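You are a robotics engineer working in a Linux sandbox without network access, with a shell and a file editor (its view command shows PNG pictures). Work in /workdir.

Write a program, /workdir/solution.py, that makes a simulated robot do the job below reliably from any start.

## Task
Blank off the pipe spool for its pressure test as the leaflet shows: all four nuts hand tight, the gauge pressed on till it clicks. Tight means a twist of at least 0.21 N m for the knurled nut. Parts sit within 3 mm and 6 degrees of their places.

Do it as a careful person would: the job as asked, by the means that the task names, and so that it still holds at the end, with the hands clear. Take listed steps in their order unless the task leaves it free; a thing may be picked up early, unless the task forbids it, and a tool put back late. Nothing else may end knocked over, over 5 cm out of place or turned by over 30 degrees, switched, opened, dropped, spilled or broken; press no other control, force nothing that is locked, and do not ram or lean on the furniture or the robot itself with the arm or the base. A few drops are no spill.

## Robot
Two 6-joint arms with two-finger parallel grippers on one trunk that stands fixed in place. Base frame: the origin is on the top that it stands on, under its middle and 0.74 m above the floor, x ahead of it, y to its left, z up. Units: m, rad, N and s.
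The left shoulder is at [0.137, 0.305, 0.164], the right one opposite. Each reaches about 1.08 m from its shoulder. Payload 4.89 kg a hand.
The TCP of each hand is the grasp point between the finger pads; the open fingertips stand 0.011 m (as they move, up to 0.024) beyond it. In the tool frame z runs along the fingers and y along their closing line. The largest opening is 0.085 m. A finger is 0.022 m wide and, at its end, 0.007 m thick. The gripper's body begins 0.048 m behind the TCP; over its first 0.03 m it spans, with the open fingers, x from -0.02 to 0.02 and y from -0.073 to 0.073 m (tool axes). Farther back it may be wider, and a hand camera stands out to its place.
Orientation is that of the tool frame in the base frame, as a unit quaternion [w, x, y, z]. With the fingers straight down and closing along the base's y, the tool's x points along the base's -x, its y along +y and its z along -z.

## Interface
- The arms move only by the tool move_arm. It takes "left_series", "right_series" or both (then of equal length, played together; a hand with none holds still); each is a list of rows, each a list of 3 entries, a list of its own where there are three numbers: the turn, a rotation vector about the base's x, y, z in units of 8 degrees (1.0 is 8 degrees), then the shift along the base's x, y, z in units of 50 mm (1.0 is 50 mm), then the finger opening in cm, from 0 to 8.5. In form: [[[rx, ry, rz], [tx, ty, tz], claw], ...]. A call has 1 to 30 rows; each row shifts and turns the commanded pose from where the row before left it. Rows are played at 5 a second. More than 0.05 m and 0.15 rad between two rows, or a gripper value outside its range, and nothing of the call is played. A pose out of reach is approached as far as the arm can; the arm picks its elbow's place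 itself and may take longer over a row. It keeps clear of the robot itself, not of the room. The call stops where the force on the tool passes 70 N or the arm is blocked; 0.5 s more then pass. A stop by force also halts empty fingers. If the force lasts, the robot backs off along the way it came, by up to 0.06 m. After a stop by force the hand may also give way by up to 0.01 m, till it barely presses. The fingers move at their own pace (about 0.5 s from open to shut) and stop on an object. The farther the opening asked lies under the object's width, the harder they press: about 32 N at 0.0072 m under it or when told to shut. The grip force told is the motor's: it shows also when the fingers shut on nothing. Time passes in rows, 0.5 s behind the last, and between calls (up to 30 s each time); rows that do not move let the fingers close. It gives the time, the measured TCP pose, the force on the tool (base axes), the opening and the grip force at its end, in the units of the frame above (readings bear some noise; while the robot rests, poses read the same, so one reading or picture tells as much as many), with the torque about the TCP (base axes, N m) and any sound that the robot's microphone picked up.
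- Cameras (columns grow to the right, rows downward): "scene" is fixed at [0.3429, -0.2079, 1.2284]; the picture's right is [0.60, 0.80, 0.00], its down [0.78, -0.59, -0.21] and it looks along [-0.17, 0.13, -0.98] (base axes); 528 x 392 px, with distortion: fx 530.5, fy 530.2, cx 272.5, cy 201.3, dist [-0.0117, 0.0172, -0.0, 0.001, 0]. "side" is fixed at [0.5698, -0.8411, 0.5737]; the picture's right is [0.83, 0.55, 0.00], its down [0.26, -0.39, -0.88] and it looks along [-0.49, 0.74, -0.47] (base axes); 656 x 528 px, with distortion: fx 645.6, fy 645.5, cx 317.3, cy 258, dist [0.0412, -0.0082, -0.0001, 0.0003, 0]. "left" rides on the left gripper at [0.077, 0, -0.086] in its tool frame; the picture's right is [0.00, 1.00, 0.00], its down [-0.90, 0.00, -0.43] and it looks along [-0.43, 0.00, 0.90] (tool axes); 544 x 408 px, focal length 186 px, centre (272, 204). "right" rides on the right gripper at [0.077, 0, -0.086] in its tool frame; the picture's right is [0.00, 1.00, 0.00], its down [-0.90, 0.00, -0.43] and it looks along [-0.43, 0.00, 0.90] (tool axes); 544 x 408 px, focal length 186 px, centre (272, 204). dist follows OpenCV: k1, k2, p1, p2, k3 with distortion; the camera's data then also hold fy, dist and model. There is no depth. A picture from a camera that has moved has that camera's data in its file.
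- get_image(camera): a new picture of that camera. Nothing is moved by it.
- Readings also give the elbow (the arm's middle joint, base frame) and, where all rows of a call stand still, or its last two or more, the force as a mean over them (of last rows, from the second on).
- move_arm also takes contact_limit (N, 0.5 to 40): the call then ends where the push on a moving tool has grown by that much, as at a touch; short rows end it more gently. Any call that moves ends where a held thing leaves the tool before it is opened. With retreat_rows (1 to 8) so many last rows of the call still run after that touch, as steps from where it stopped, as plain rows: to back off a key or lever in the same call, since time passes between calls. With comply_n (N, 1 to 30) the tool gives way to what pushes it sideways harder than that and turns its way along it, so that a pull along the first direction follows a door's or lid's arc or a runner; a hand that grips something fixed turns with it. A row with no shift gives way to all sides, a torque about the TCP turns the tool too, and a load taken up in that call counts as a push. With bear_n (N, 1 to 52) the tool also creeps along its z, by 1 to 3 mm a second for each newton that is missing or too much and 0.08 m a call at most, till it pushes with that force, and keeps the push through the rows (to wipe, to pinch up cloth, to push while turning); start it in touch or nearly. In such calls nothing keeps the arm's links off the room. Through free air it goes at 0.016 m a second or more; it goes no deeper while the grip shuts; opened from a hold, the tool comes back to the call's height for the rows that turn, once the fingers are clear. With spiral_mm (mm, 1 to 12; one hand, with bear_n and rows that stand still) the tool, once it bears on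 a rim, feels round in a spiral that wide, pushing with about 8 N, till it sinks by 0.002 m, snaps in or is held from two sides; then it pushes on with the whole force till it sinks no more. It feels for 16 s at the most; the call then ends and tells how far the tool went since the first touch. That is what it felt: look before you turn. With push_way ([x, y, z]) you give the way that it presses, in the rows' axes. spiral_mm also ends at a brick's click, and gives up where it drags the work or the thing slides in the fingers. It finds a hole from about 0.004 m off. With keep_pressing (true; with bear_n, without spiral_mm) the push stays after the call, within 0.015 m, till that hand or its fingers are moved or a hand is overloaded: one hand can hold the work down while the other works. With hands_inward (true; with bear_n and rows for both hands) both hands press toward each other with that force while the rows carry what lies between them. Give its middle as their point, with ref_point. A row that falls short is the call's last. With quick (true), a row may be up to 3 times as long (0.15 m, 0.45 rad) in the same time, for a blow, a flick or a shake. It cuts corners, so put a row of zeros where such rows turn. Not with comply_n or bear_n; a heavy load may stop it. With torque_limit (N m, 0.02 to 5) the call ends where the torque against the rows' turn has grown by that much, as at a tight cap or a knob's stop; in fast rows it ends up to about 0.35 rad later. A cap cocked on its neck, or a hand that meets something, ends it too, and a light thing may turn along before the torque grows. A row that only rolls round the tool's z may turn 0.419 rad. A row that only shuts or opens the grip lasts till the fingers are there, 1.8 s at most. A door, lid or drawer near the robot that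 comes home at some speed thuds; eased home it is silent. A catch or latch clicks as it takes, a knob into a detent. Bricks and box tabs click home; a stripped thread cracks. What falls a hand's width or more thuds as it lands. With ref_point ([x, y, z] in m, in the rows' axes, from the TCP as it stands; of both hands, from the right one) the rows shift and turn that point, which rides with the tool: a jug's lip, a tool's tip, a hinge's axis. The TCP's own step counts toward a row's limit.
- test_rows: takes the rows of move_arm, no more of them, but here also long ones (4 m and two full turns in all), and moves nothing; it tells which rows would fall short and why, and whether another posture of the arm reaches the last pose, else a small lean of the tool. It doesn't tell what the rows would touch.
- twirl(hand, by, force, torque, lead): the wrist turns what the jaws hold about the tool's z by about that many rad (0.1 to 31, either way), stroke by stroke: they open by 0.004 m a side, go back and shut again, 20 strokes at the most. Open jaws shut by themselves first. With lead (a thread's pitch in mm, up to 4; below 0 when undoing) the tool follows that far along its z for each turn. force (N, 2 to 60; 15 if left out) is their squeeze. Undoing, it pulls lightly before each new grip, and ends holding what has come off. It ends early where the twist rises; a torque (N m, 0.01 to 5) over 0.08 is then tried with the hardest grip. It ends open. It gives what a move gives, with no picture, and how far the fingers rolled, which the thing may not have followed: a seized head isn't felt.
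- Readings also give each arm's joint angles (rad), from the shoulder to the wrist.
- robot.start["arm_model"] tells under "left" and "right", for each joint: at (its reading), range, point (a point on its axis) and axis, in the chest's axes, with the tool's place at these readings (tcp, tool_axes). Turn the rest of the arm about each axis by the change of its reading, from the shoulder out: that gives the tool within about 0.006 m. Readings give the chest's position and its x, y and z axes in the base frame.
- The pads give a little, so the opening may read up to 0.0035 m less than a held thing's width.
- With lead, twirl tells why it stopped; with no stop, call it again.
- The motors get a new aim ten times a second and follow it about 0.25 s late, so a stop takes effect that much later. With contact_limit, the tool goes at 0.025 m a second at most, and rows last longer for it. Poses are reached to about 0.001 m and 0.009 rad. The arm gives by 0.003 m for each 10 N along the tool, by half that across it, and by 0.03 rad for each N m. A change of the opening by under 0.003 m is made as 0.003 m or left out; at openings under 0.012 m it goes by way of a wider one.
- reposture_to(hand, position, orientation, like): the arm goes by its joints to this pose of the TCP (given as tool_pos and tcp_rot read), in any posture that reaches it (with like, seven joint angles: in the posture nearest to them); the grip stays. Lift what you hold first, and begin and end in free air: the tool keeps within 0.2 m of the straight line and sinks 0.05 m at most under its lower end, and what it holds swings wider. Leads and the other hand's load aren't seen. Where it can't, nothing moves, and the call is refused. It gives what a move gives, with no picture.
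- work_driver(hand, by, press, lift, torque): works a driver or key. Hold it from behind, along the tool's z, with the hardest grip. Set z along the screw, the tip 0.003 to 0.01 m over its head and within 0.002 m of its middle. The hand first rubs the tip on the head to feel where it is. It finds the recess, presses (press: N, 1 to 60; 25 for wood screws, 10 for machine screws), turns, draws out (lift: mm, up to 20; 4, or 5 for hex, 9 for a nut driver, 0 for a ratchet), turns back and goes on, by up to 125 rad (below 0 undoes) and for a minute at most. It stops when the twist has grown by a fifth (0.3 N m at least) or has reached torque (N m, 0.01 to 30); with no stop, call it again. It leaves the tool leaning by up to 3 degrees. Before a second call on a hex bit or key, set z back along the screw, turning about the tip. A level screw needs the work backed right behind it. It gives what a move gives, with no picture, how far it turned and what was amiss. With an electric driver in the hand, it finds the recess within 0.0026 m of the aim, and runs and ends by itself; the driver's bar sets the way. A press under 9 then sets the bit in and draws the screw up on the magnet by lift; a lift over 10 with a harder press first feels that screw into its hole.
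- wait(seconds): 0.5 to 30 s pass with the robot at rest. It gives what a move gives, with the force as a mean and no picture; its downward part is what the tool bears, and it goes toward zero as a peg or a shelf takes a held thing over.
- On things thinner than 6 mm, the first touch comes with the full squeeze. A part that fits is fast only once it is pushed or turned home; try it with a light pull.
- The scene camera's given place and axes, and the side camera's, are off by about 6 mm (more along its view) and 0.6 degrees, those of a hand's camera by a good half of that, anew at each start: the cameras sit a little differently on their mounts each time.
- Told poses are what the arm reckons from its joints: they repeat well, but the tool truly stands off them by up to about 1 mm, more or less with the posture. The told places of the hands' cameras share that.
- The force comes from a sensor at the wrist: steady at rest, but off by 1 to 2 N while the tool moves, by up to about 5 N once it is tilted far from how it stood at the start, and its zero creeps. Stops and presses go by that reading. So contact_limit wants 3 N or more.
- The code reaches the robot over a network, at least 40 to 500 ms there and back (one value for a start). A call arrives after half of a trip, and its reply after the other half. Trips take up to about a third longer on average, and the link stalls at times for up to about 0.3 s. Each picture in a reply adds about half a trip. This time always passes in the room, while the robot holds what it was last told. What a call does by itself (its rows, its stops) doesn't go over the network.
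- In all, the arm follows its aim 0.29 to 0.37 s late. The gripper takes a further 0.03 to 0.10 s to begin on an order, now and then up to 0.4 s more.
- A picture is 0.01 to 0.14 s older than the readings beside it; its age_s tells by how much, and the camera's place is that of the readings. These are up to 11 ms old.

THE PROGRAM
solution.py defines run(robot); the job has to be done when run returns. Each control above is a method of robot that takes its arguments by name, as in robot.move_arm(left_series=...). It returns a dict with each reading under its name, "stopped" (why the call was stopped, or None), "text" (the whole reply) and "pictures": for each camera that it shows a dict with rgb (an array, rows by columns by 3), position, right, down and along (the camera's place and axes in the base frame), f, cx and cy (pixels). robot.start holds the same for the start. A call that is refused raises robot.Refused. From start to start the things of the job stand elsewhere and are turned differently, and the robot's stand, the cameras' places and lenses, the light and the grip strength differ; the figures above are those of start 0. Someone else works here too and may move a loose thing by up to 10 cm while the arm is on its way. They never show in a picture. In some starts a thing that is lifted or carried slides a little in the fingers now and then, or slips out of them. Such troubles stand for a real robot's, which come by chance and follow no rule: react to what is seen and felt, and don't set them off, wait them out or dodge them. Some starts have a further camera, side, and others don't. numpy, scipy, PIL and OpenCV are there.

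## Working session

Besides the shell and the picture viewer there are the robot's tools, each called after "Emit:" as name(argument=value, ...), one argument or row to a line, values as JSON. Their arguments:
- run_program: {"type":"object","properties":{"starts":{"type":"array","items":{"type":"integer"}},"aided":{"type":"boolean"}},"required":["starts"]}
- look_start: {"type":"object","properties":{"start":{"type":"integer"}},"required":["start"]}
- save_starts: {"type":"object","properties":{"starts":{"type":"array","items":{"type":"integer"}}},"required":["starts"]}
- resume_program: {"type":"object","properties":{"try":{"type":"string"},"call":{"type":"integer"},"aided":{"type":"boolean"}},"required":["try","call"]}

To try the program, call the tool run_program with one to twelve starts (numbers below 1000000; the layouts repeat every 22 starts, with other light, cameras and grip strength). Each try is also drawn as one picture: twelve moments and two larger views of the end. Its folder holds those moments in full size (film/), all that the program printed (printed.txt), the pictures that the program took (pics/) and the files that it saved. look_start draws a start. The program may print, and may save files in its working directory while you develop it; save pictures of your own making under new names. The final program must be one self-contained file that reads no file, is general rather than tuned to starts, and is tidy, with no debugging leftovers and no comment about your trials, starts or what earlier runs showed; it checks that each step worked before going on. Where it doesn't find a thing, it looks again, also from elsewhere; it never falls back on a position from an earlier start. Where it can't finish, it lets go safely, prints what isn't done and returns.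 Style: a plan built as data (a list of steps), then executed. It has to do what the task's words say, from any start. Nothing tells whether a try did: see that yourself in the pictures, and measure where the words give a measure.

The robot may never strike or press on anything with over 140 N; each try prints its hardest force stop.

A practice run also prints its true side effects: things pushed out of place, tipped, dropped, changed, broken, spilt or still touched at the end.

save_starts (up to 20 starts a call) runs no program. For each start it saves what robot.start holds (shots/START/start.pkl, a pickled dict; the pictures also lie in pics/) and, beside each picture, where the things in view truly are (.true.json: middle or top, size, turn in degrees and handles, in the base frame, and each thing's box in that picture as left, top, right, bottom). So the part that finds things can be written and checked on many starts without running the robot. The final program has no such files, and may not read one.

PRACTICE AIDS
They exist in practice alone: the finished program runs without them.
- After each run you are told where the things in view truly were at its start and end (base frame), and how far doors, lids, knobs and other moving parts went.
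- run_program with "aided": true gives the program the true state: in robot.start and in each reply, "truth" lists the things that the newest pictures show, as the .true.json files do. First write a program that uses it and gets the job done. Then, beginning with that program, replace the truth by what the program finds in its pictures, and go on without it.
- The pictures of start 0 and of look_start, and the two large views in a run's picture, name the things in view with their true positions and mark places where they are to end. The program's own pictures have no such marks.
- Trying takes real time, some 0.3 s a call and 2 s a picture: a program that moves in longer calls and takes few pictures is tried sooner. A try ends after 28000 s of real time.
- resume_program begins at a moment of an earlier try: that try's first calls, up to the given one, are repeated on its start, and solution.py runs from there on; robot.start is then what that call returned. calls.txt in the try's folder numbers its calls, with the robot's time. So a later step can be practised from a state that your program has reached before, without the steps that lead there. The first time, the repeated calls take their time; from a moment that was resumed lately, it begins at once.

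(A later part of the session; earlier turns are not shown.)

```bash
cd /workdir && cat src/b_vision.py
```

```text
# ---------------------------------------------------------------- seeing

HAND_ROW = 305          # below this row of a picture there is only the hand
EDGE_FLOOR = 0.05       # weaker edges fade out
LENS_SPREAD = np.array([0.004] * 3 + [0.006] * 3)
TILE = 0.08
NO_SHIFT = np.zeros((1, 3))


def ramp(value, low, high):
    return np.clip((value - low) / (high - low), 0, 1)


def sample(image, pixels, zoom=1):
    """The image at these pixels; zero outside it."""
    grid = ((pixels + 0.5) * zoom - 0.5).astype(np.float32).reshape(-1, *pixels.shape[-2:])
    values = cv2.remap(image, grid, None, cv2.INTER_LINEAR) if grid.size else np.zeros(0)
    return values.reshape(pixels.shape[:-1] + image.shape[2:])


def doubled(normals):
    x, y = normals.T
    return np.stack([x * x - y * y, 2 * x * y], axis=1)


def lattice(low, high, step):
    xs, ys = (np.arange(a, b + step / 2, step) for a, b in zip(low[:2], high[:2]))
    return np.array([(x, y, 0.0) for x in xs for y in ys])


def freedom(*sizes):
    """Likely shifts along, and turns about, the base's axes."""
    return np.diag(sizes)[np.array(sizes) > 0]


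class View:
    """A hand camera's picture, as maps of edges and of colours."""

    def __init__(self, picture, lens, hand):
        self.told_eye = np.array(picture["position"], float)
        self.told_axes = np.array([picture[name] for name in ("right", "down", "along")], float)
        self.focal, self.centre = picture["f"], np.array([picture["cx"], picture["cy"]]) - 0.5
        self.correct(lens)
        rgb = np.asarray(picture["rgb"][:HAND_ROW], np.float32) + 4
        self.edges, self.ridges = self.edge_maps(rgb)
        self.colours = self.colour_maps(rgb)
        self.screen = np.full(rgb.shape[:2], 2.0, np.float32)      # the depth of what stands in the way
        for centre, radius in zip(hand[:, :3], hand[:, 3]):
            if self.depth(centre) > 0.045:
                self.cover(centre + (radius + 0.001) * Tube(0, 0, 1).ring(1, 0, 0.5)[0] @ self.axes)

    def correct(self, lens):
        """Allow for the camera sitting shifted and turned on its mount."""
        self.eye = self.told_eye + lens[:3] @ self.told_axes
        self.axes = spin(lens[3:]) @ self.told_axes

    def cover(self, points):
        shade = np.full_like(self.screen, 2.0)
        cv2.fillConvexPoly(shade, cv2.convexHull(self.project(points).round().astype(np.int32)),
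                           float(self.depth(points).mean()))
        self.screen = np.minimum(self.screen, shade)

    def behind(self, things):
        """The same view, knowing that these things hide what lies behind them."""
        view = copy(self)
        for thing in things:
            for tube in thing.shape.tubes:
                points = thing.world(tube.hull(0.001))
                if tube.low < tube.high and view.depth(points).min() > 0.02:
                    view.cover(points)
        return view

    @staticmethod
    def edge_maps(rgb):
        """Edge energy by doubled direction: as it is, and relative to the strongest edge near by."""
        fine = cv2.resize(np.sqrt(rgb / np.median(rgb)), None, fx=2, fy=2, interpolation=cv2.INTER_CUBIC)
        fine = cv2.GaussianBlur(fine, (0, 0), 1.0)
        dx, dy = (cv2.Sobel(fine, -1, *order, scale=0.25) for order in ((1, 0), (0, 1)))
        xx, yy, xy = (np.einsum("ijk,ijk->ij", a, b) for a, b in ((dx, dx), (dy, dy), (dx, dy)))
        edges = np.dstack([xx - yy, 2 * xy])
        return edges, edges / (cv2.dilate(xx + yy, np.ones((5, 5))) + EDGE_FLOOR ** 2)[..., None]

    @staticmethod
    def colour_maps(rgb):
        """How well each pixel fits each tint, with the grey bench as the measure."""
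        pixels = rgb[::4, ::4].reshape(-1, 3)
        plain = pixels[(pixels.min(1) > 0.7 * pixels.max(1)) & (pixels.sum(1) > np.median(pixels.sum(1)))]
        balanced = cv2.GaussianBlur(rgb, (0, 0), 0.7) / np.median(plain if len(plain) > 99 else pixels, axis=0)
        r, g, b = np.moveaxis(balanced, 2, 0)
        top, least = np.maximum(np.maximum(r, g), b), np.minimum(np.minimum(r, g), b)
        return {GREY: ramp(least / top, 0.65, 0.82), BRASS: ramp(b / r, 0.6, 0.48) * ramp(g / r, 0.48, 0.58),
                RED: ramp(np.maximum(g, b) / r, 0.62, 0.48), GREEN: ramp(g / np.maximum(r, b), 1.1, 1.25),
                BLACK: ramp(top, 0.8, 0.45)}

    def depth(self, points):
        return (points - self.eye) @ self.axes[2]

    def project(self, points):
        local = (points - self.eye) @ self.axes.T
        return self.centre + self.focal * local[..., :2] / np.maximum(local[..., 2:], 0.01)

    def locate(self, points, shifts=NO_SHIFT):
        """The pixels of the points for each shift, and whether nothing stands before them."""
        local = (((points - self.eye) @ self.axes.T).astype(np.float32)
                 + (shifts @ self.axes.T).astype(np.float32)[:, None])
        pixels = self.centre.astype(np.float32) + self.focal * local[..., :2] / np.maximum(local[..., 2:], 0.01)
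        return pixels, sample(self.screen, pixels) > np.maximum(local[..., 2], 0.01)

    def outline(self, thing):
        """The outline that the thing turns to the camera: points in its own frame, and normals."""
        points, tangents = thing.shape.outline(thing.local(self.eye))
        along = self.project(thing.world(points + 1e-4 * tangents)) - self.project(thing.world(points))
        return points, along[:, ::-1] * [1, -1] / (np.linalg.norm(along, axis=1)[:, None] + 1e-12)

    def evidence(self, thing, shifts):
        """For each shift: support and weight of the edges in four directions, and of each tint."""
        points, normals = self.outline(thing)
        some = slice(None, None, 1 if len(shifts) == 1 else len(points) // 70 + 1)
        pixels, free = self.locate(thing.world(points[some]), shifts)
        ways = doubled(normals[some])
        fits = np.einsum("spk,pk->sp", sample(self.ridges, pixels, 2), ways.astype(np.float32))
        shares = (1 + np.hstack([ways, -ways])) / len(ways)
        skin, tints = thing.shape.facing(thing.local(self.eye))
        some = slice(None, None, 1 if len(shifts) == 1 else len(skin) // 40 + 1)
        pixels, clear = self.locate(thing.world(skin[some]), shifts)
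        kinds = tints[some, None] == np.unique(thing.shape.tints)
        tinted = np.zeros(clear.shape)
        for tint in set(tints[some]):
            tinted[:, tints[some] == tint] = sample(self.colours[tint], pixels[:, tints[some] == tint])
        return (fits * free) @ shares, free @ shares, (tinted * clear) @ kinds, clear @ (1.0 * kinds)

    def match(self, thing, reach):
        """Outline points with the nearest good edge of each: points, pixels, normals, weights."""
        points, normals = self.outline(thing)
        (pixels,), (free,) = self.locate(thing.world(points))
        steps = np.arange(-reach - 0.5, reach + 0.6, 0.5)
        energy = (sample(self.edges, pixels[:, None] + steps[:, None] * normals[:, None], 2)
                  * doubled(normals)[:, None]).sum(-1)
        strength = np.sqrt(np.maximum(energy, 0))
        before, here, after = strength[:, :-2], strength[:, 1:-1], strength[:, 2:]
        worth = (here > before) * (here >= after) * here / (here + EDGE_FLOOR)
        best = np.arange(len(points)), (worth * np.exp(-(steps[1:-1] / reach) ** 2)).argmax(1)
        bend = np.minimum(before[best] - 2 * here[best] + after[best], -1e-9)
        offsets = steps[1:-1][best[1]] + np.clip(0.25 * (before[best] - after[best]) / bend, -0.3, 0.3)
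        return points, pixels + offsets[:, None] * normals, normals, worth[best] ** 2 * free


def rate(thing, views, shifts=NO_SHIFT):
    """How well the pictures bear the thing out, from 0 to 1, for each shift of it."""
    edges, in_view, colours, bare = (sum(terms) for terms in zip(*(view.evidence(thing, shifts) for view in views)))
    edge = edges / (np.maximum(in_view, 0.7 * in_view.mean(1, keepdims=True)) + 0.05)
    colour = ((colours + 0.5) / (bare + 1)).prod(1) ** (1 / bare.shape[1])
    return (0.75 * edge.min(1) + 0.25 * edge.mean(1)) * colour * ramp(in_view.mean(1) / len(views), 0.1, 0.45)


def descend(posed, views, matches, guess, reach):
    """A few robust Gauss-Newton steps; each unknown is counted in units of its likely size."""
    def misses(amounts):
        thing = posed(amounts)
        return np.concatenate([((view.project(thing.world(points)) - pixels) * normals).sum(1)
                               for view, (points, pixels, normals, _) in zip(views, matches)])

    weights = np.concatenate([match[3] for match in matches])
    for _ in range(3):
        miss = misses(guess)
        slope = np.array([(misses(guess + step) - miss) / 1e-3 for step in 1e-3 * np.eye(len(guess))])
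        pull = slope * weights / (1 + (miss / (0.25 * reach)) ** 2)
        guess = guess - np.linalg.solve(pull @ slope.T + np.eye(len(guess)), pull @ miss + guess)
    return guess


def fit(thing, views, ways, reaches=(3.0, 2.0, 1.5, 1.5)):
    """Lay the thing's outline on the edges.  Each row of ways is a likely shift and turn."""
    def posed(amounts):
        change = amounts @ ways
        return thing.moved(change[:3], change[3:])

    guess = np.zeros(len(ways))
    for reach in reaches:
        guess = descend(posed, views, [view.match(posed(guess), reach) for view in views], guess, reach)
    return replace(posed(guess), score=float(rate(posed(guess), views)[0]))


def search(rests, views, low, high, tries=20):
    """The things that the views show between these corners, best first, starting from these poses."""
    peaks = []
    counts = np.ceil((high - low)[:2] / TILE)
    size = (high - low)[:2] / counts
    shifts = lattice(-size / 2, size / 2, 0.002)
    for tile in lattice((0.5, 0.5), counts - 0.5, 1.0):
        for rest in rests:
            thing = rest.moved(low + np.append(tile[:2] * size, 0.0))
            scores = rate(thing, views, shifts).reshape(len(np.unique(shifts[:, 0])), -1)
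            for index in np.flatnonzero((scores == maximum_filter(scores, 11)) & (scores > 0.04)):
                peaks.append((scores.flat[index], thing, shifts[index]))
    tried = []
    for _, thing, shift in sorted(peaks, key=lambda peak: -peak[0]):
        if sum(apart(thing.middle + shift, other.middle) < 0.012 for other in tried) < 4 + len(rests) // 8:
            tried.append(thing.moved(shift))
        if len(tried) == tries:
            break
    return distinct(sorted((settled(thing, views) for thing in tried), key=lambda thing: -thing.score))


def distinct(things):
    """Of things that stand in each other's place, only the first."""
    kept = []
    for thing in things:
        if all(apart(thing.middle, other.middle) > max(0.015, thing.shape.radius) for other in kept):
            kept.append(thing)
    return kept


def settled(thing, views):
    """The best pose near this one; it keeps its height and tilt unless the pictures clearly say otherwise."""
    firm = fit(thing, views, freedom(0.003, 0.003, 0.0003, 0, 0, 0.1))
    loose = fit(thing, views, freedom(0.003, 0.003, 0.004, 0.15, 0.15, 0.1))
    return max(firm, replace(loose, score=0.88 * loose.score), key=lambda one: one.score)


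def spun(thing, views):
    """The thing, turned about its axis to where its holes fit best."""
    turned = sorted((thing.moved(0.0, thing.axis * angle) for angle in np.radians(np.arange(-45, 45, 1.5))),
                    key=lambda one: -rate(one, views)[0])
    return max((fit(one, views, freedom(0.001, 0.001, 0.0003, 0.003, 0.003, 0.05), (2.0, 1.5))
                for one in [thing, *turned[:4]]), key=lambda one: one.score)


def nudged(thing, view, span=0.012):
    """The thing where this one picture shows it, if that is near by."""
    shifts = lattice((-span, -span), (span, span), 0.001)
    return fit(thing.moved(shifts[rate(thing, [view], shifts).argmax()]), [view],
               freedom(0.003, 0.003, 0.004, 0.01, 0.01, 0.03))


def calibrate(spool, views):
    """From several views of the spool: how the camera sits on its mount, and the spool's place."""
    def posed(amounts):
        for view in views:
            view.correct(amounts[:6] * LENS_SPREAD)
        return spool.moved(np.append(0.01 * amounts[6:8], 0.0), UP * 0.05 * amounts[8])

    guess = np.zeros(9)
    seen = [nudged(posed(guess), view) for view in views]
    for reach in (9.0, 4.0, 2.0, 1.5):
        guess = descend(posed, views, [view.match(thing, 1.5) for view, thing in zip(views, seen)], guess, reach)
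        seen = [posed(guess)] * len(views)
    return guess[:6] * LENS_SPREAD, replace(seen[0], score=float(rate(seen[0], views)[0]))


def resting(shape, heights, tilts=(0,), turns=(0,), twists=(0,)):
    """Poses at the origin: the middle at each height, tilted (degrees) toward each turn, twisted before."""
    poses = []
    for height, tilt, twist in product(heights, tilts, twists):
        for turn in turns if tilt % 180 or twist == twists[0] else ():
            rot = Rotation.from_euler("zyz", [twist, tilt, turn], degrees=True).as_matrix()
            poses.append(Thing(shape, UP * height - shape.middle * rot[:, 2], rot))
    return poses


def in_fingers(thing, view, tool):
    """The held thing as the picture shows it: slid across the pads, or swung between them too."""
    def best(turns, depths, sizes):
        shifts = np.array([a * x + b * z for a in np.arange(-0.009, 0.0091, 0.0006) for b in depths])
        swung = [thing.moved(spin(turn) @ lever - lever, turn) for turn in np.radians(turns) @ tool.rot.T]
        scores = np.array([rate(one, [view], shifts) for one in swung])
        ways = np.kron(np.eye(2), tool.rot.T) * np.array(sizes)[:, None]
        return max((fit(swung[k].moved(shifts[scores[k].argmax()]), [view], ways, (2.0, 1.5, 1.2))
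                    for k in np.argsort(-scores.max(1))[:3]), key=lambda one: one.score)

    x, y, z = tool.rot.T
    lever = y * (y @ (thing.middle - tool.pos))
    firm = best([(0, 0, 0)], [0.0], [0.0015, 0.0008, 0.0004, 0.012, 0.012, 0.02])
    if thing.shape.radius < 0.02:
        loose, margin = best([(0, twist, 0) for twist in range(-20, 21, 4)], [0.0],
                             [0.002, 0.0007, 0.0002, 0.02, 0.05, 0.03]), 1.7
    else:
        droops = (-20, -10, 0, 10, 20) if np.linalg.norm(lever) > 0.02 else (0,)
        loose, margin = best([(droop, twist, 0) for droop in droops for twist in range(-55, 56, 5)],
                             [0.0, 0.004, 0.008], [0.002, 0.001, 0.002, 0.04, 0.05, 0.03]), 1.35
    if loose.score > margin * firm.score:
        return loose
    slide, ray = firm.middle - thing.middle, firm.middle - view.eye
    if abs(slide @ x) > 0.003 and thing.shape.radius < 0.02:      # one picture can't tell this from sinking
        return firm.moved(-ray * (slide @ x) / (ray @ x))
    return firm.moved(-0.5 * slide) if np.linalg.norm(slide) < 0.002 else firm


def dial_votes(gauge, views):
    """Positive if the dial is on the gauge's x side, negative if on the other: it has marks, the back is bare."""
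    votes = 0
    for view, side in product(views, (1, -1)):
        face = np.array([(side * 0.0135, y, GAUGE.middle + z) for y, z, _ in lattice([-0.01] * 2, [0.01] * 2, 0.001)])
        (pixels,), (free,) = view.locate(gauge.world(face))
        if angle_between(view.eye - gauge.middle, side * gauge.rot[:, 0]) < 1.36 and free.mean() > 0.7:
            marks = np.percentile(np.linalg.norm(sample(view.edges, pixels, 2), axis=-1)[free], 90)
            votes += side if marks > 0.1 ** 2 else -side
    return votes


def side_nipple(view, spool, *fitted):
    """For each side of the spool: how plainly a brass nipple shows there."""
    def brass(points, quarter):
        points = spool.world(np.array(points) @ spin(UP * quarter * TAU / 4).T)
        (pixels,), (free,) = view.locate(points)
        for thing in (spool, *fitted):
            free &= ~thing.shape.hides(thing.local(points), thing.local(view.eye))
        return (sample(view.colours[BRASS], pixels) * free).max()

    on = [(x, 0.0, 0.038) for x in (0.057, 0.060, 0.063, 0.066)]
    off = [(0.066, -0.013, 0.038), (0.066, 0.013, 0.038), (0.078, 0.0, 0.038)]
    return np.array([max(0.0, brass(on, quarter) - brass(off, quarter)) ** 2 for quarter in range(4)])
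```

```bash
cd /workdir && cat src/c_arm.py
```

```text
# ---------------------------------------------------------------- the arms

FINGERS_DOWN = np.diag([-1.0, 1.0, -1.0])
CAMERA = np.array([0.077, 0.0, -0.086])   # in the tool frame
WIDE_OPEN = 0.085
WRIST_RANGE = 2.85
LANE_X, LANE_Y = 0.17, 0.2                # over this lane the hand may turn any way
BAY_X, BAY_FLARE = (-0.05, 0.27), 0.35    # the hand keeps to this funnel where it can
LEVELS = (0.17, 0.205, 0.24, 0.3)         # heights at which the hand travels
NO_LOAD = np.zeros((0, 3))

# The bench and the robot's own trunk as upright obstacles: x, y, radius, top, lean (x for each metre up).
FIXTURES = [(0.0, 0.0, 9.0, -0.001, 0.0), (0.06, -0.42, 0.088, 0.25, 0.0), (0.06, 0.42, 0.088, 0.25, 0.0),
            (0.019, 0.0, 0.022, 0.75, -0.194), (0.0, 0.0, 0.05, 0.06, 0.0), (0.0, 0.0, 0.032, 0.097, 0.0),
            (0.05, 0.0, 0.029, 0.097, 0.0), (-0.07, 0.0, 0.035, 0.11, 0.0)]


def finger_reach(gap):
    """How far the fingertips stand beyond the TCP at this opening."""
    return np.sqrt(0.0575 ** 2 - (0.037 - (WIDE_OPEN - gap) / 2) ** 2) - 0.033


def hand_balls(gap):
    """The hand as balls in the tool frame: x, y, z, radius."""
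    tip = finger_reach(gap)
    balls = [(0.082, 0.0, -0.098, 0.028), (0.05, 0.0, -0.11, 0.025), (0.0, 0.0, -0.25, 0.06)]
    balls += [(0.0, 0.0, z, 0.043) for z in (-0.10, -0.14, -0.19)]
    for side in (-1, 1):
        for back, radius in ((0.004, 0.004), (0.012, 0.0045), (0.022, 0.006)):
            balls += [(x, side * (gap / 2 + radius), tip - back, radius)
                      for x in (radius - 0.011, 0.0, 0.011 - radius)]
        balls += [(0.0, side * (gap / 2 + 0.012), tip - 0.036, 0.013),
                  (0.0, side * (gap / 2 + 0.018), tip - 0.055, 0.017),
                  (0.0, side * (gap / 4 + 0.033), -0.066, 0.02)]
    return np.array(balls)


def clearance(points, posts):
    """The distance of each point from the nearest obstacle."""
    x, y, z = np.moveaxis(points, -1, 0)[..., None]
    px, py, radius, top, lean = np.array(FIXTURES + list(posts)).T
    beside, above = np.hypot(x - px - lean * z, y - py) - radius, z - top
    return np.where((beside > 0) & (above > 0), np.hypot(beside, above), np.maximum(beside, above)).min(axis=-1)


def crowding(gaps):
    """A cost that grows as distances shrink."""
    return float(np.exp(-np.maximum(gaps, -0.03) / 0.005).sum())


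@dataclass
class Pose:
    """A pose of the TCP; the yaw is not wrapped, so it also tells the wrist's winding."""
    pos: np.ndarray
    yaw: float
    lean: np.ndarray = field(default_factory=lambda: np.zeros(3))

    @property
    def rot(self):
        return spin(self.lean) @ spin(UP * self.yaw) @ FINGERS_DOWN

    @property
    def eye(self):
        return self.pos + self.rot @ CAMERA

    def shifted(self, by):
        return replace(self, pos=self.pos + by)

    def at(self, z):
        return replace(self, pos=at_height(self.pos, z))

    def steps_to(self, goal, stride=0.045, swing=0.135):
        turn = abs(goal.yaw - self.yaw) + np.linalg.norm(goal.lean - self.lean)
        count = int(np.ceil(max(np.linalg.norm(goal.pos - self.pos) / stride, turn / swing, 1e-6)))
        return [Pose(self.pos + (goal.pos - self.pos) * t, self.yaw + (goal.yaw - self.yaw) * t,
                     self.lean + (goal.lean - self.lean) * t)
                for t in np.arange(1, count + 1) / count]


class Arm:
    """One arm: its readings and its moves."""

    JOINTS = [0, 1, 3, 4, 5, 6]

    def __init__(self, robot, side):
        self.robot, self.side = robot, side
        model = robot.start["arm_model"][side]
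        chest = np.array(robot.start["chest position"])
        self.zero = np.array(model["at"])[self.JOINTS]
        self.pivots = np.array(model["point"])[self.JOINTS] + chest
        axes = np.array(model["axis"])[self.JOINTS]
        self.axes = axes / np.linalg.norm(axes, axis=1)[:, None]
        self.tool = np.array(model["tcp"]) + chest, np.array(model["tool_axes"]).T
        self.sense = np.sign(self.axes[0, 2])
        self.works_on = -int(np.sign(self.pivots[0, 1]))      # the far side of the bench: +1 left, -1 right
        self.lens = np.zeros(6)         # how its camera sits on the mount; zero until that is learnt
        self.spool = None               # where this arm reckons the spool to be
        self.load = NO_LOAD             # points of what it holds, in the tool frame
        self.claw = WIDE_OPEN
        self.read(robot.start)
        self.aim = self.pose

    def read(self, reply):
        def get(name):
            return np.array(reply[f"{self.side}_{name}"], float)

        self.text = reply["text"]
        self.joints = get("joint angles")[self.JOINTS]
        self.force, self.torque = get("ft_force"), get("ft_torque")
        self.gap = float(get("finger_gap"))
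        rot = Rotation.from_quat(np.roll(get("tcp_rot"), -1)).as_matrix()
        self.pose = self.as_pose(get("tool_pos"), rot, self.joints)

    def look(self):
        picture = self.robot.get_image(camera=self.side)["pictures"][self.side]
        hand = hand_balls(self.gap)
        hand[:, :3] = self.pose.pos + hand[:, :3] @ self.pose.rot.T
        return View(picture, self.lens, hand)

    # Geometry

    def as_pose(self, pos, rot, joints):
        lean = tipping(-rot[:, 2])
        level = spin(-lean) @ rot @ FINGERS_DOWN
        wound = self.sense * (joints[0] - joints[5])
        return Pose(pos, wound + wrap(np.arctan2(level[1, 0], level[0, 0]) - wound), lean)

    def pose_at(self, joints):
        rot, shift = np.eye(3), np.zeros(3)
        for pivot, axis, change in zip(self.pivots, self.axes, joints - self.zero):
            step = spin(axis * change)
            shift, rot = shift + rot @ (pivot - step @ pivot), rot @ step
        return self.as_pose(rot @ self.tool[0] + shift, rot @ self.tool[1], joints)

    def bearing(self, pos):
        """The way that the arm points when its wrist is over this place."""
        way = pos[:2] - self.pivots[0, :2]
        return np.arctan2(way[1], way[0]) - self.sense * np.arcsin(min(1, 0.134 / np.hypot(*way)))

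    def yaws(self, pos, first=0.0, step=0.13):
        """Of the yaws that lie whole steps from the first, those that the wrist allows over this place."""
        low, high = self.bearing(pos) - WRIST_RANGE + 0.1, self.bearing(pos) + WRIST_RANGE - 0.1
        return np.arange(low + (first - low) % step, high, step)

    def wrist(self, pos, rot):
        """The middles of the three housings between the forearm and the hand."""
        last = pos - 0.242 * rot[:, 2]
        across = heading(self.bearing(last) + TAU / 4)
        outward = np.cross(rot[:, 2], across)
        second = last - 0.1 * outward / (np.linalg.norm(outward) + 1e-9)
        return last, second, second - self.sense * 0.127 * across

    @contextmanager
    def unladen(self):
        """Reckon for a while as if the hand were empty."""
        load, self.load = self.load, NO_LOAD
        try:
            yield
        finally:
            self.load = load

    def gaps(self, poses, claw, posts):
        """For each part of the hand, its load and the wrist: the least free distance over these poses."""
        hand = hand_balls(claw)
        carried = np.vstack([hand[:, :3], self.load])
        sizes = np.concatenate([hand[:, 3], np.zeros(len(self.load)), [0.05] * 3])
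        points = np.array([np.vstack([pose.pos + carried @ rot.T, *self.wrist(pose.pos, rot)])
                           for pose in poses for rot in [pose.rot]])
        inside = np.minimum(points[..., 0] - BAY_X[0], BAY_X[1] - points[..., 0]) + BAY_FLARE * points[..., 2] - sizes
        return np.minimum(clearance(points, posts) - sizes, np.maximum(inside + 0.01, 0.008 + 0.05 * inside)).min(0)

    def route(self, goal, claw, posts):
        """Up, across (straight or by the lane) and down: the legs, or None if no way is free."""
        def on_lane(pose):
            return replace(pose, pos=np.array([LANE_X, np.clip(pose.pos[1], -LANE_Y, LANE_Y), pose.pos[2]]))

        rated = []
        for level in LEVELS:
            first, last = self.aim.at(max(level, self.aim.pos[2])), goal.at(max(level, goal.pos[2]))
            for legs in ([first, last], [first, on_lane(first), on_lane(last), last]):
                poses = [pose for a, b in zip(legs, legs[1:]) for pose in a.steps_to(b, 0.02, 0.25)]
                gaps = self.gaps(poses, max(claw, self.gap), posts)
                if gaps.min() > 0 and all(abs(pose.yaw - self.bearing(self.wrist(pose.pos, pose.rot)[0]))
                                          < WRIST_RANGE + 0.1 for pose in poses):
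                    rated.append((crowding(gaps) + 0.02 * len(self.path([*legs, goal])), [*legs, goal]))
        return next((legs for _, legs in sorted(rated, key=lambda pair: pair[0])[:4] if self.reaches(legs)), None)

    # Moves

    def rows(self, poses, claws):
        return {self.side + "_series": [[(turn_between(a.rot, b.rot) / np.radians(8)).tolist(),
                                         ((b.pos - a.pos) / 0.05).tolist(), round(100 * float(claw), 3)]
                                        for a, b, claw in zip([self.aim, *poses], poses, claws)]}

    def path(self, goals, stride=0.045, swing=0.135):
        return [pose for a, b in zip([self.aim, *goals], goals) for pose in a.steps_to(b, stride, swing)]

    def reaches(self, goals):
        poses = self.path(goals, 0.2, 0.9)[:30]
        return "fall short" not in self.robot.test_rows(**self.rows(poses, [self.claw] * len(poses)))["text"]

    def play(self, poses, claws=None, **guards):
        """Go through the poses; tell why the arm stopped early, if it did."""
        claws = [self.claw] * len(poses) if claws is None else claws
        for first in range(0, len(poses), 30):
            part = slice(first, first + 30)
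            reply = self.robot.move_arm(**self.rows(poses[part], claws[part]), **guards)
            self.read(reply)
            start, self.aim, self.claw = self.aim, poses[part][-1], claws[part][-1]
            if reply["stopped"]:
                self.aim = self.stopped_at(start, self.aim)
                return reply["stopped"]
        return None

    def stopped_at(self, start, goal):
        """Where the aim is left when a straight move is cut short."""
        way = goal.pos - start.pos
        share = np.clip((self.pose.pos - start.pos) @ way / max(way @ way, 1e-12), 0, 1)
        pos = start.pos + share * way
        if np.linalg.norm(pos - self.pose.pos) > 0.003:
            return self.pose
        still = abs(goal.yaw - start.yaw) < 1e-6
        return Pose(pos, goal.yaw if still else self.pose.yaw, start.lean + share * (goal.lean - start.lean))

    def move(self, *goals, claw=None):
        """Go through free air by straight legs; more slowly with a load."""
        poses = self.path(goals, 0.03 if len(self.load) else 0.045)
        stop = self.play(poses, None if claw is None else [claw] * len(poses))
        miss, twist = self.pose.pos - self.aim.pos, self.pose.yaw - self.aim.yaw
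        tilt = self.pose.lean - self.aim.lean
        self.aim = Pose(self.aim.pos + miss - 0.7 * np.clip(miss, -0.0007, 0.0007),
                        self.aim.yaw + twist - 0.8 * np.clip(twist, -0.008, 0.008),
                        self.aim.lean + tilt - 0.8 * np.clip(tilt, -0.008, 0.008))
        if stop or np.linalg.norm(miss) > 0.012:
            raise Trouble(f"the {self.side} arm was held up: {stop or 'it fell short'}")

    def settle(self, goal):
        """Go to the goal, and take out most of what the arm then misses it by."""
        self.move(goal)
        for _ in range(2):
            miss = at_height(goal.pos - self.pose.pos, 0.0)
            if np.linalg.norm(miss) > 0.0007:
                self.move(self.aim.shifted(0.5 * miss))

    def feel(self, height, limit, stride=0.005):
        """Go straight up or down to this height, or until the hand touches; tell whether it did."""
        stop = self.play(self.aim.steps_to(self.aim.at(height), stride), contact_limit=limit)
        if abs(self.pose.pos[2] - self.aim.pos[2]) > 0.008:
            self.aim = self.pose
            raise Trouble(f"the {self.side} arm fell short")
        return bool(stop)

    def wiggle(self, near, far):
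        """Bear down lightly and circle outward, so that a hole finds its pin; then let it sink."""
        centre = self.aim
        circle = [centre.shifted(radius * heading(step * TAU / 8))
                  for step, radius in enumerate(np.linspace(near, far, 28))]
        self.play([*circle, centre, centre], bear_n=3.0, push_way=[0, 0, -1])
        self.aim = self.pose
        self.play([self.aim] * 11, bear_n=4.0, push_way=[0, 0, -1], comply_n=1.5)
        self.aim = self.pose

    def grip(self, claw):
        self.play([self.aim], [claw])

    def travel(self, goal, claw, posts):
        legs = self.route(goal, claw, posts)
        if legs is None:
            raise Trouble(f"the {self.side} arm finds no free way")
        if legs[0].pos[2] > self.aim.pos[2] + 0.01 and claw > self.claw:
            self.move(legs[0])
        self.move(*legs, claw=claw)

    def lift(self, posts, rise):
        """Straight up by the rise, then away from what stands close by, then up to travelling height."""
        def cost(legs):
            return 10 * apart(legs[0].pos, legs[1].pos) + sum(
                crowding(self.gaps(a.steps_to(b, 0.015), self.gap, posts)) for a, b in zip(legs, legs[1:]))

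        clear = self.aim.shifted(rise * UP)
        shifts = [np.zeros(3)] + [size * heading(step * TAU / 8) for size in (0.02, 0.04, 0.06) for step in range(8)]
        ways = sorted(([clear, aside, aside.at(max(aside.pos[2] + 0.03, LEVELS[0]))]
                       for shift in shifts for aside in [clear.shifted(shift + rise * UP)]), key=cost)
        self.move(*next((legs for legs in ways[:4] if self.reaches(legs)), [clear.at(ways[0][2].pos[2])]))

    def swing(self, *postures):
        """Go by the joints through upright postures (base, shoulder, elbow, roll)."""
        poses, joints = [self.aim], self.joints
        for base, shoulder, elbow, roll in postures:
            goal = np.array([base, shoulder, elbow, shoulder + elbow, np.pi / 2, roll])
            count = int(np.abs(goal - joints).max() / 0.055) + 1
            for t in np.arange(1, count + 1) / count:
                poses += poses[-1].steps_to(self.pose_at(joints + (goal - joints) * t), 0.049)
            joints = goal
        stop = self.play(poses[1:])
        if stop:
            raise Trouble(f"the {self.side} arm was held up: {stop}")

    def leave(self):
        """Swing out, high up, so that the shoulder leaves the bench to the other arm."""
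        self.move(self.aim.at(max(self.aim.pos[2], 0.3)))
        self.swing((min(self.joints[0], 0.9), 0.0, 0.8, self.joints[5]), (-2.4, 0.0, 0.7, 0.0))

    def enter(self):
        self.swing((0.0, 0.0, 0.9, 0.0), (0.8, 0.0, 1.2, 0.8))
```

```bash
cd /workdir && sed -n 1,360p src/d_job.py
```

```text
# ---------------------------------------------------------------- the job

@dataclass(eq=False)
class Kind:
    """What is known of a kind of part: how to find it, how to hold it, how it goes on."""
    shape: Shape
    count: int
    rests: list             # sets of poses in which it may lie, the likely ones first
    proof: float            # the least score that shows it
    width: float = 0.0      # between the pads
    opening: float = 0.0    # of the fingers on their way to it
    squeeze: float = 0.0    # the opening asked for to hold it
    depth: float = 0.0      # its middle lies this far beyond the TCP
    aside: float = 0.0      # and this far along the closing line
    seat: float = 0.0       # the height of its foot when it has been put on
    entry: float = 0.0      # how far it slips over the studs or the nipple to get there
    slack: float = 0.006    # if it stays higher than that by this much, it is caught
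    push: float = 4.0       # the force at which it counts as touching down
    period: float = 0.0     # the turn after which it fits again; 0 if it fits any way round
    slant: float = 0.1      # how far the hand may lean to put it on
    rise: float = 0.02      # how far it must go straight up to come free of its stand
    ledge: float = 0.0      # the fingertips can't go deeper than this over its foot


def round_by(step):
    return range(0, 360, step)


GASKETS = Kind(GASKET, 1, [resting(GASKET, (0.0015, 0.0095, 0.0175)),
                           resting(GASKET, (0.011, 0.018), (12,), round_by(45))], 0.2,
               width=0.0205, opening=0.034, squeeze=0.015, depth=0.0205, aside=0.0335,
               seat=0.0815, entry=0.004, slack=0.005, slant=0.5, rise=0.004)
COVERS = Kind(COVER, 1, [resting(COVER, (0.021,), (0,), range(0, 90, 15)),
                         resting(COVER, (0.026, 0.031), (8,), round_by(60), range(0, 90, 30))], 0.2,
              width=0.024, opening=0.046, squeeze=0.0, depth=0.017,
              seat=0.084, entry=0.031, push=8.0, period=TAU / 4, slant=0.45, rise=0.006, ledge=0.012)
WASHERS = Kind(WASHER, 4, [resting(WASHER, (0.0025, 0.0105, 0.0205)),
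                           resting(WASHER, (0.008, 0.016), (22,), round_by(45))
                           + resting(WASHER, (0.021,), (45,), round_by(45))], 0.3,
               width=0.0295, opening=0.042, squeeze=0.022, depth=0.0195, seat=0.0965, entry=0.0185,
               slack=0.009, push=3.5, slant=0.45)
NUTS = Kind(NUT, 4, [resting(NUT, (0.017, 0.025)),
                     resting(NUT, (0.007, 0.015), (180,)) + resting(NUT, (0.015, 0.023), (64, 90), round_by(30))
                     + resting(NUT, (0.021,), (25, 155), round_by(45))], 0.12,
            width=0.0295, opening=0.041, squeeze=0.022, depth=0.015, seat=0.1116, entry=0.005, slack=0.003)
GAUGES = Kind(GAUGE, 1, [resting(GAUGE, (0.0785,), (0,), (0, 90)),
                         resting(GAUGE, (0.0705, 0.0785, 0.0905), (0,), range(0, 180, 20)),
                         resting(GAUGE, (0.014, 0.022), (90,), round_by(20))
                         + resting(GAUGE, (0.031, 0.038), (77,), round_by(20), (90,))], 0.13,
              width=0.0625, opening=WIDE_OPEN, squeeze=0.0, depth=0.0065,
              seat=0.116, entry=0.014, push=9.0, period=TAU, slant=0.5)
PEGS = Kind(PEG, 4, [resting(PEG, (0.016,))], 0.25)
KINDS = {kind.shape: kind for kind in (GAUGES, COVERS, GASKETS, NUTS, WASHERS, PEGS)}

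CENTRE = np.zeros(3)
BARRED = 1e4                            # the cost of a pose for which there is no room
BOARD = 0.008                           # the thickness of the board that the parts lie on
PITCH_RANGE = np.radians([-30, 65])     # of the hand about its closing line; positive lifts the camera
FEELERS = (-0.0004, -0.0004, -0.003, 0.0025)    # where a part is offered, along the tool's x
WIGGLES = ((0.0005, 0.0018), (0.002, 0.0032))
THREAD_LEAD = 0.0015 / TAU
NUT_HOME = 0.1015                       # the height of a nut's foot on its washer
TIGHT, AMPLY_TIGHT = 0.21, 0.32         # N m


def pitch_cost(pitch):
    """What speaks against leaning the hand so far."""
    return 2 * (pitch / PITCH_RANGE[int(pitch > 0)]) ** 2


def setting_down(twist):
    """For a thing held with this twist: cost and pitch of the best way to stand it, or else lay it, down."""
    return min((10 * abs(rest) + pitch_cost(pitch), pitch)
               for rest in (0.0, -TAU / 4, TAU / 4, TAU / 2) for pitch in [wrap(rest - twist)]
               if PITCH_RANGE[0] <= pitch <= PITCH_RANGE[1])


def floor_under(thing):
    """The height of the bench, the board or the part of the spool that the thing is over."""
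    return thing.foot if thing.foot > 0.06 else BOARD * (thing.foot > BOARD / 2)


def turned_right(thing, views):
    """The thing, with its turn about its own axis read from the cover's holes or the gauge's dial."""
    if thing.shape is COVER:
        return spun(thing, views)
    if thing.shape is GAUGE and dial_votes(thing, views) < 0:
        return fit(thing.moved(0.0, thing.axis * TAU / 2), views, freedom(0.001, 0.001, 0.0003, 0, 0, 0.02), (2.0, 1.5))
    return thing


def pitched(yaw, pitch):
    """The hand at the origin, leaning about its closing line."""
    return Pose(CENTRE, yaw, pitch * heading(yaw + TAU / 4))


class Job:
    """What is known of the bench, and the steps that change it."""

    def __init__(self, robot):
        self.robot = robot
        self.arm, self.other = sorted((Arm(robot, side) for side in ("left", "right")),
                                      key=lambda arm: -abs(arm.pose.pos[1]))
        self.nipple = np.zeros(4)       # evidence of the side nipple on each side of the spool
        self.loose = []                 # things on the bench, as last seen
        self.fitted = []                # things on the spool, in the spool's frame
        self.held = None                # the thing in the fingers, in the tool frame
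        self.source = None              # the same thing as it lay before
        self.surveys = {}               # the latest views of each area
        self.phantoms = []              # places where a close look showed nothing
        self.tried = []                 # places from which a thing was to be taken
        self.missed = []                # grips that were tried
        self.sides = {}                 # the side of the bench on which each kind was seen
        self.retrying = False

    # What stands where

    def on_spool(self, thing):
        return thing.carried(self.arm.spool.pos, self.arm.spool.rot)

    def fixed(self):
        """The spool and what is on it."""
        return [self.arm.spool, *map(self.on_spool, self.fitted)] if self.arm.spool else []

    def posts(self, but=None):
        return [post for thing in self.fixed() + self.loose if thing is not but for post in thing.posts()]

    def known(self, kind):
        return [thing for thing in self.loose if thing.shape is kind.shape]

    def missing(self, kind):
        return kind.count - sum(thing.shape is kind.shape for thing in self.fitted)

    def fitted_at(self, kind, place):
        there = (thing for thing in self.fitted if thing.shape is kind.shape and apart(thing.pos, place) < 0.01)
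        return next(there, None)

    def posts_round(self, place):
        """The obstacles that stand higher than this place, apart from those right on it."""
        return [post for post in self.posts() if post[3] > place[2] + 0.004 and apart(post, place) > 0.01]

    # Getting about

    def cost(self, pose, extra, claw, posts):
        """What speaks against a pose: the hand is cramped there, or has far to turn."""
        gaps = self.arm.gaps([pose.shifted(z * UP) for z in (0.0, 0.02, 0.05)], claw, posts)
        return extra + crowding(gaps) + 0.05 * abs(pose.yaw - self.arm.aim.yaw) + BARRED * (gaps.min() < -0.001)

    def choose(self, options, claw, posts):
        """Of these pairs of pose and cost, the best that the arm can get to."""
        rated = sorted(((self.cost(*option, claw, posts), option[0]) for option in options), key=lambda pair: pair[0])
        for cost, pose in rated[:16]:
            if cost < BARRED and self.arm.route(pose, claw, self.posts()):
                return pose
        raise Trouble("there is no room for the hand")

    def look_from(self, options, claw=WIDE_OPEN):
        """Take a picture from the best of these poses; each picture also tells something of the side nipple."""
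        self.arm.travel(self.choose(options, claw, self.posts()), claw, self.posts())
        view = self.arm.look()
        if self.arm.lens.any():
            self.nipple += side_nipple(view, *self.fixed())
        return view

    def take_up(self, side):
        """Work on this side of the bench (+1 left, -1 right) with the arm from the other one."""
        if side == -self.arm.works_on:
            self.arm.leave()
            self.arm, self.other = self.other, self.arm
            self.arm.spool = self.arm.spool or self.other.spool
            self.arm.enter()
        self.find_spool()

    def get_ready(self):
        """Park one arm and bring the other over the bench."""
        for arm in (self.other, self.arm):
            arm.move(arm.aim.at(0.42))
        self.other.leave()
        self.arm.enter()

    # Looking

    def find_spool(self):
        """Find the spool, and learn from views round it how the camera sits on its mount."""
        arm = self.arm
        if arm.lens.any():
            return
        again = self.retrying
        views = [self.look_from([(Pose(np.array([LANE_X, 0.0, 0.33]), yaw), 0.0)
                                 for yaw in ((-2.0, 2.0) if again else (0.0,))])]
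        rough = [arm.spool] if arm.spool else search(
            resting(SPOOL, (SPOOL.middle,), (0,), range(-40, 45, 10)), views,
            np.array([0.0, -0.2, 0.0]), np.array([0.3, 0.2, 0.0]), tries=6)
        if not rough or rough[0].score < 0.1:
            raise Trouble("the spool is not in view")
        spool = replace(rough[0], pos=at_height(rough[0].pos, 0.0), rot=spin(UP * rough[0].yaw),
                        shape=SPOOL if self.missing(COVERS) else COVERED_SPOOL)
        yaws = arm.yaws(spool.pos)
        for index, yaw in enumerate(np.linspace(yaws[0] + 0.1, yaws[-1] - 0.1, 5)):
            views.append(self.look_from([
                (Pose(at_height(spool.pos, z) + ahead * heading(yaw), yaw), 10 * z + 5 * ahead)
                for z in ((0.23, 0.26) if (index + again) % 2 else (0.17, 0.2, 0.24))
                for ahead in (-0.01, 0.01, 0.03, 0.05)]))
        lens, spool = calibrate(spool, views)
        if spool.score < 0.2:
            raise Trouble("the views of the spool do not agree")
        arm.lens, arm.spool = lens, replace(spool, shape=SPOOL)

    def trust(self, thing, views):
        """A find counts for less if only one view bears it out, or if a near look has shown nothing there."""
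        lone = min(rate(thing, [view])[0] for view in views) < 0.2 * thing.score
        return 0.7 ** lone * 0.5 ** sum(apart(thing.middle, place) < 0.02 for place in self.phantoms)

    def scan(self, views, middle, half, wanted, near=False):
        """Note the things that the views show in this area; only the wanted kind is sought in odd poses."""
        fresh = []
        for kind in KINDS.values():
            others = self.fixed() + [thing for thing in self.loose if thing.shape not in (kind.shape, PEG)]
            screened = [view.behind(others) for view in views]
            expected = self.missing(kind) - sum(apart(thing.middle, middle) > np.hypot(*half[:2])
                                                for thing in self.known(kind))
            found = []
            for rests in kind.rests if kind is wanted else kind.rests[:1]:
                if near or sum(thing.score > 2 * kind.proof for thing in found) < max(expected, kind is wanted):
                    found += search(rests, screened, middle - half, middle + half, 4 + 4 * expected + len(rests) // 4)
            if not near:
                found = [replace(thing, score=thing.score * self.trust(thing, screened)) for thing in found]
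            found = [thing for thing in distinct(sorted(found, key=lambda thing: -thing.score))
                     if thing.score > kind.proof * (0.75 if near and kind is wanted else 1)
                     and all(np.linalg.norm(thing.middle - other.middle) > 0.012 for other in others)]
            kept = distinct(found + self.known(kind))[:self.missing(kind)]
            self.loose = [thing for thing in self.loose if thing.shape is not kind.shape] + kept
            fresh += [thing for thing in kept if thing in found]
        return fresh

    def survey(self, side, wanted, again=False):
        """Look over one side of the bench, or (side 0) over the top of the spool, from two places."""
        self.take_up(side)
        spool = self.arm.spool
        if side:
            middle, half = np.array([LANE_X, side * 0.22, 0.0]), np.array([0.215, 0.24, 0.0])
        else:
            middle = at_height(spool.pos, (SPOOL if self.missing(COVERS) else COVERED_SPOOL).middle)
            half = np.array([0.06, 0.06, 0.0])
        shifts = (-0.07, 0.07) if again else (0.0, 0.0)
        turns = sorted((0.0, TAU / 2), key=lambda turn: abs(wrap(turn - self.arm.aim.yaw)))
        views = [self.look_from([(Pose(np.array([middle[0], middle[1] + shift, z]), yaw),
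                                  10 * z + 3 * abs(wrap(yaw - turn)))
                                 for z in (0.22, 0.26) for yaw in self.arm.yaws(middle, turn, TAU / 12)])
                 for turn, shift in zip(turns, shifts)]
        self.surveys[side] = views
        for thing in self.scan(views, middle, half, wanted):
            self.sides.setdefault(thing.shape, side)

    def areas(self, kind=None):
        """The areas in the order in which to search them, twice over."""
        side = self.arm.works_on
        side = self.sides.get(kind and kind.shape) or (-side if [*self.surveys] == [side] else side)
        return 2 * [side, 0, -side]

    def find(self, kind):
        """A loose thing of this kind; the bench is searched when some are not accounted for."""
        for lap, side in enumerate(self.areas(kind)):
            if len(self.known(kind)) >= (self.missing(kind) if lap < 3 else 1):
                break
            self.survey(side, kind, again=lap >= 3)
        if not self.known(kind):
            raise Trouble(f"no loose {kind.shape.name} is in view")
        thing = min(self.known(kind), key=lambda thing: apart(thing.middle, self.arm.spool.pos)
                    + sum(apart(thing.middle, place) < 0.01 for place in self.tried))
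        self.tried.append(thing.middle)
        self.take_up(np.sign(thing.middle[1]) if abs(thing.middle[1]) > 0.06 and thing.pos[2] < 0.06 else 0)
        return thing

    def vantages(self, thing, yaw, eyes=()):
        """Poses from which to look at the thing, with their costs: best near, at this yaw, unlike these eyes."""
        posts = self.posts(but=thing)
        low = at_height(thing.middle, max(thing.hull()[:, 2].max() + 0.045, thing.middle[2] + 0.075))
        for turn, *offset in product(self.arm.yaws(low, yaw, 0.45), (0.0, 0.04), (0.0, -0.06, 0.06), (0.0, 0.04, 0.08)):
            pose = Pose(low + spin(UP * turn) @ offset, turn)
            sight = np.linspace(pose.eye, thing.middle + 0.02 * UP, 15)
            hidden = ramp(clearance(sight, posts).min(), 0.012, -0.005)
            alike = sum(ramp(angle_between(pose.eye - thing.middle, eye - thing.middle), 0.8, 0.2) for eye in eyes)
            yield pose, 0.3 * abs(turn - yaw) + 12 * np.linalg.norm(offset) + 4 * float(hidden + alike)

    def close_up(self, kind, thing):
        """The thing as near views from three sides show it."""
        for _ in range(3):
            others = self.posts(but=thing)
            grip, _ = min(self.grips(kind, thing), key=lambda pair: self.cost(*pair, kind.opening, others))
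            views = []
            try:
                for last in (False, False, True):
                    eyes = [view.eye for view in views] + [grip.shifted(0.06 * UP).eye] * (not last)
                    views.append(self.look_from(self.vantages(thing, grip.yaw, eyes), max(kind.opening, 0.06)))
            finally:
                self.loose.remove(thing)
                self.phantoms.append(thing.middle)
            area = at_height(thing.middle, thing.foot if thing.foot > 0.06 else 0.0), np.array([0.04, 0.04, 0.0])
            seen = [one for one in self.scan(views, *area, kind, near=True)
                    if one.shape is kind.shape and rate(one, views[-1:])[0] > 0.3 * one.score]
            if not seen:
                raise Trouble(f"the {kind.shape.name} is not where it was")
            self.phantoms.pop()
            thing, before = min(seen, key=lambda one: apart(one.middle, thing.middle)), thing
            if apart(thing.middle, before.middle) < 0.015:
                break
        self.loose.remove(thing)
        self.loose.append(turned_right(thing, views))
        return self.loose[-1]

    # Picking up

    def grips(self, kind, thing):
        """Poses, with their costs, in which the fingers close level and square to the thing's axis."""
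        tips, floor = hand_balls(kind.width), floor_under(thing) + kind.ledge
        if np.sin(thing.tilt) > 0.08:
            yaws = self.arm.yaws(thing.middle, np.arctan2(thing.axis[1], thing.axis[0]), TAU / 2)
        elif kind is GAUGES:
            yaws = self.arm.yaws(thing.middle, thing.yaw, TAU / 2)
        else:
            yaws = self.arm.yaws(thing.middle, 0.0, 0.13 if thing.tilt < 0.1 else 0.35)
        for yaw in yaws:
            tilt = np.arctan2(thing.axis @ heading(yaw), thing.axis[2]) if thing.tilt > 0.08 else 0.0
            pitches = {float(np.clip(tilt, *PITCH_RANGE)), *np.radians(range(-30, 66, 5) if tilt else (-24, -12, 12))}
            for pitch, side in product(pitches, (-1, 1) if kind.aside else (1,)):
                pose = pitched(yaw, pitch)
                pose.pos = thing.middle + pose.rot @ (0.0, side * kind.aside, -kind.depth)
                lowest_tip = (pose.pos[2] + tips[:, :3] @ pose.rot[2] - tips[:, 3]).min()
                cost = pitch_cost(pitch) + setting_down(tilt - pitch)[0] + (0.5 if tilt else 6) * (pitch != tilt)
                if kind.aside:      # the gasket's stand is square to the spool, and its rails are in the way
                    cost += 6 * np.sin(2 * (yaw - self.arm.spool.yaw)) ** 2
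                cost += 4 * sum(apart(pose.pos, miss.pos) < 0.01 and abs(wrap(yaw - miss.yaw, TAU / 2)) < 0.4
                                for miss in self.missed)
                yield pose.shifted(UP * max(0.0, floor + 0.0012 - lowest_tip)), cost

    def pick(self, kind):
        """Find a loose part of this kind, grip it and lift it."""
        thing = self.close_up(kind, self.find(kind))
        arm, others = self.arm, self.posts(but=thing)
        grip = self.choose(self.grips(kind, thing), kind.opening, others)
        hover = grip.shifted(UP * (thing.hull()[:, 2].max() - thing.middle[2] + 0.035))
        if apart(hover.pos, arm.aim.pos) > 0.05 or arm.gaps(arm.path([hover], 0.01), arm.claw, others).min() < 0.003:
            arm.travel(hover, kind.opening, self.posts())
        arm.move(hover, claw=kind.opening)
        arm.settle(hover)
        self.missed.append(grip)
        self.loose.remove(thing)
        flush = grip.pos[2] - finger_reach(kind.width) < floor_under(thing) + 0.002    # the tips are to touch down
        if arm.feel(grip.pos[2] - 0.005 * flush, 5.0) and arm.pose.pos[2] > grip.pos[2] + 0.004:
            raise Trouble(f"the hand met something on its way down to the {kind.shape.name}")
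        arm.grip(kind.squeeze)
        if arm.gap < (0.02 if kind is GAUGES else kind.width - 0.004) or arm.gap > kind.width + 0.005:
            raise Trouble(f"the fingers did not get the {kind.shape.name}")
        rot = arm.pose.rot
        held = thing.carried(-rot.T @ arm.pose.pos, rot.T)
        self.hold(held.moved((0.0, np.sign(held.middle[1]) * kind.aside - held.middle[1], 0.0)))
        self.source = thing
```

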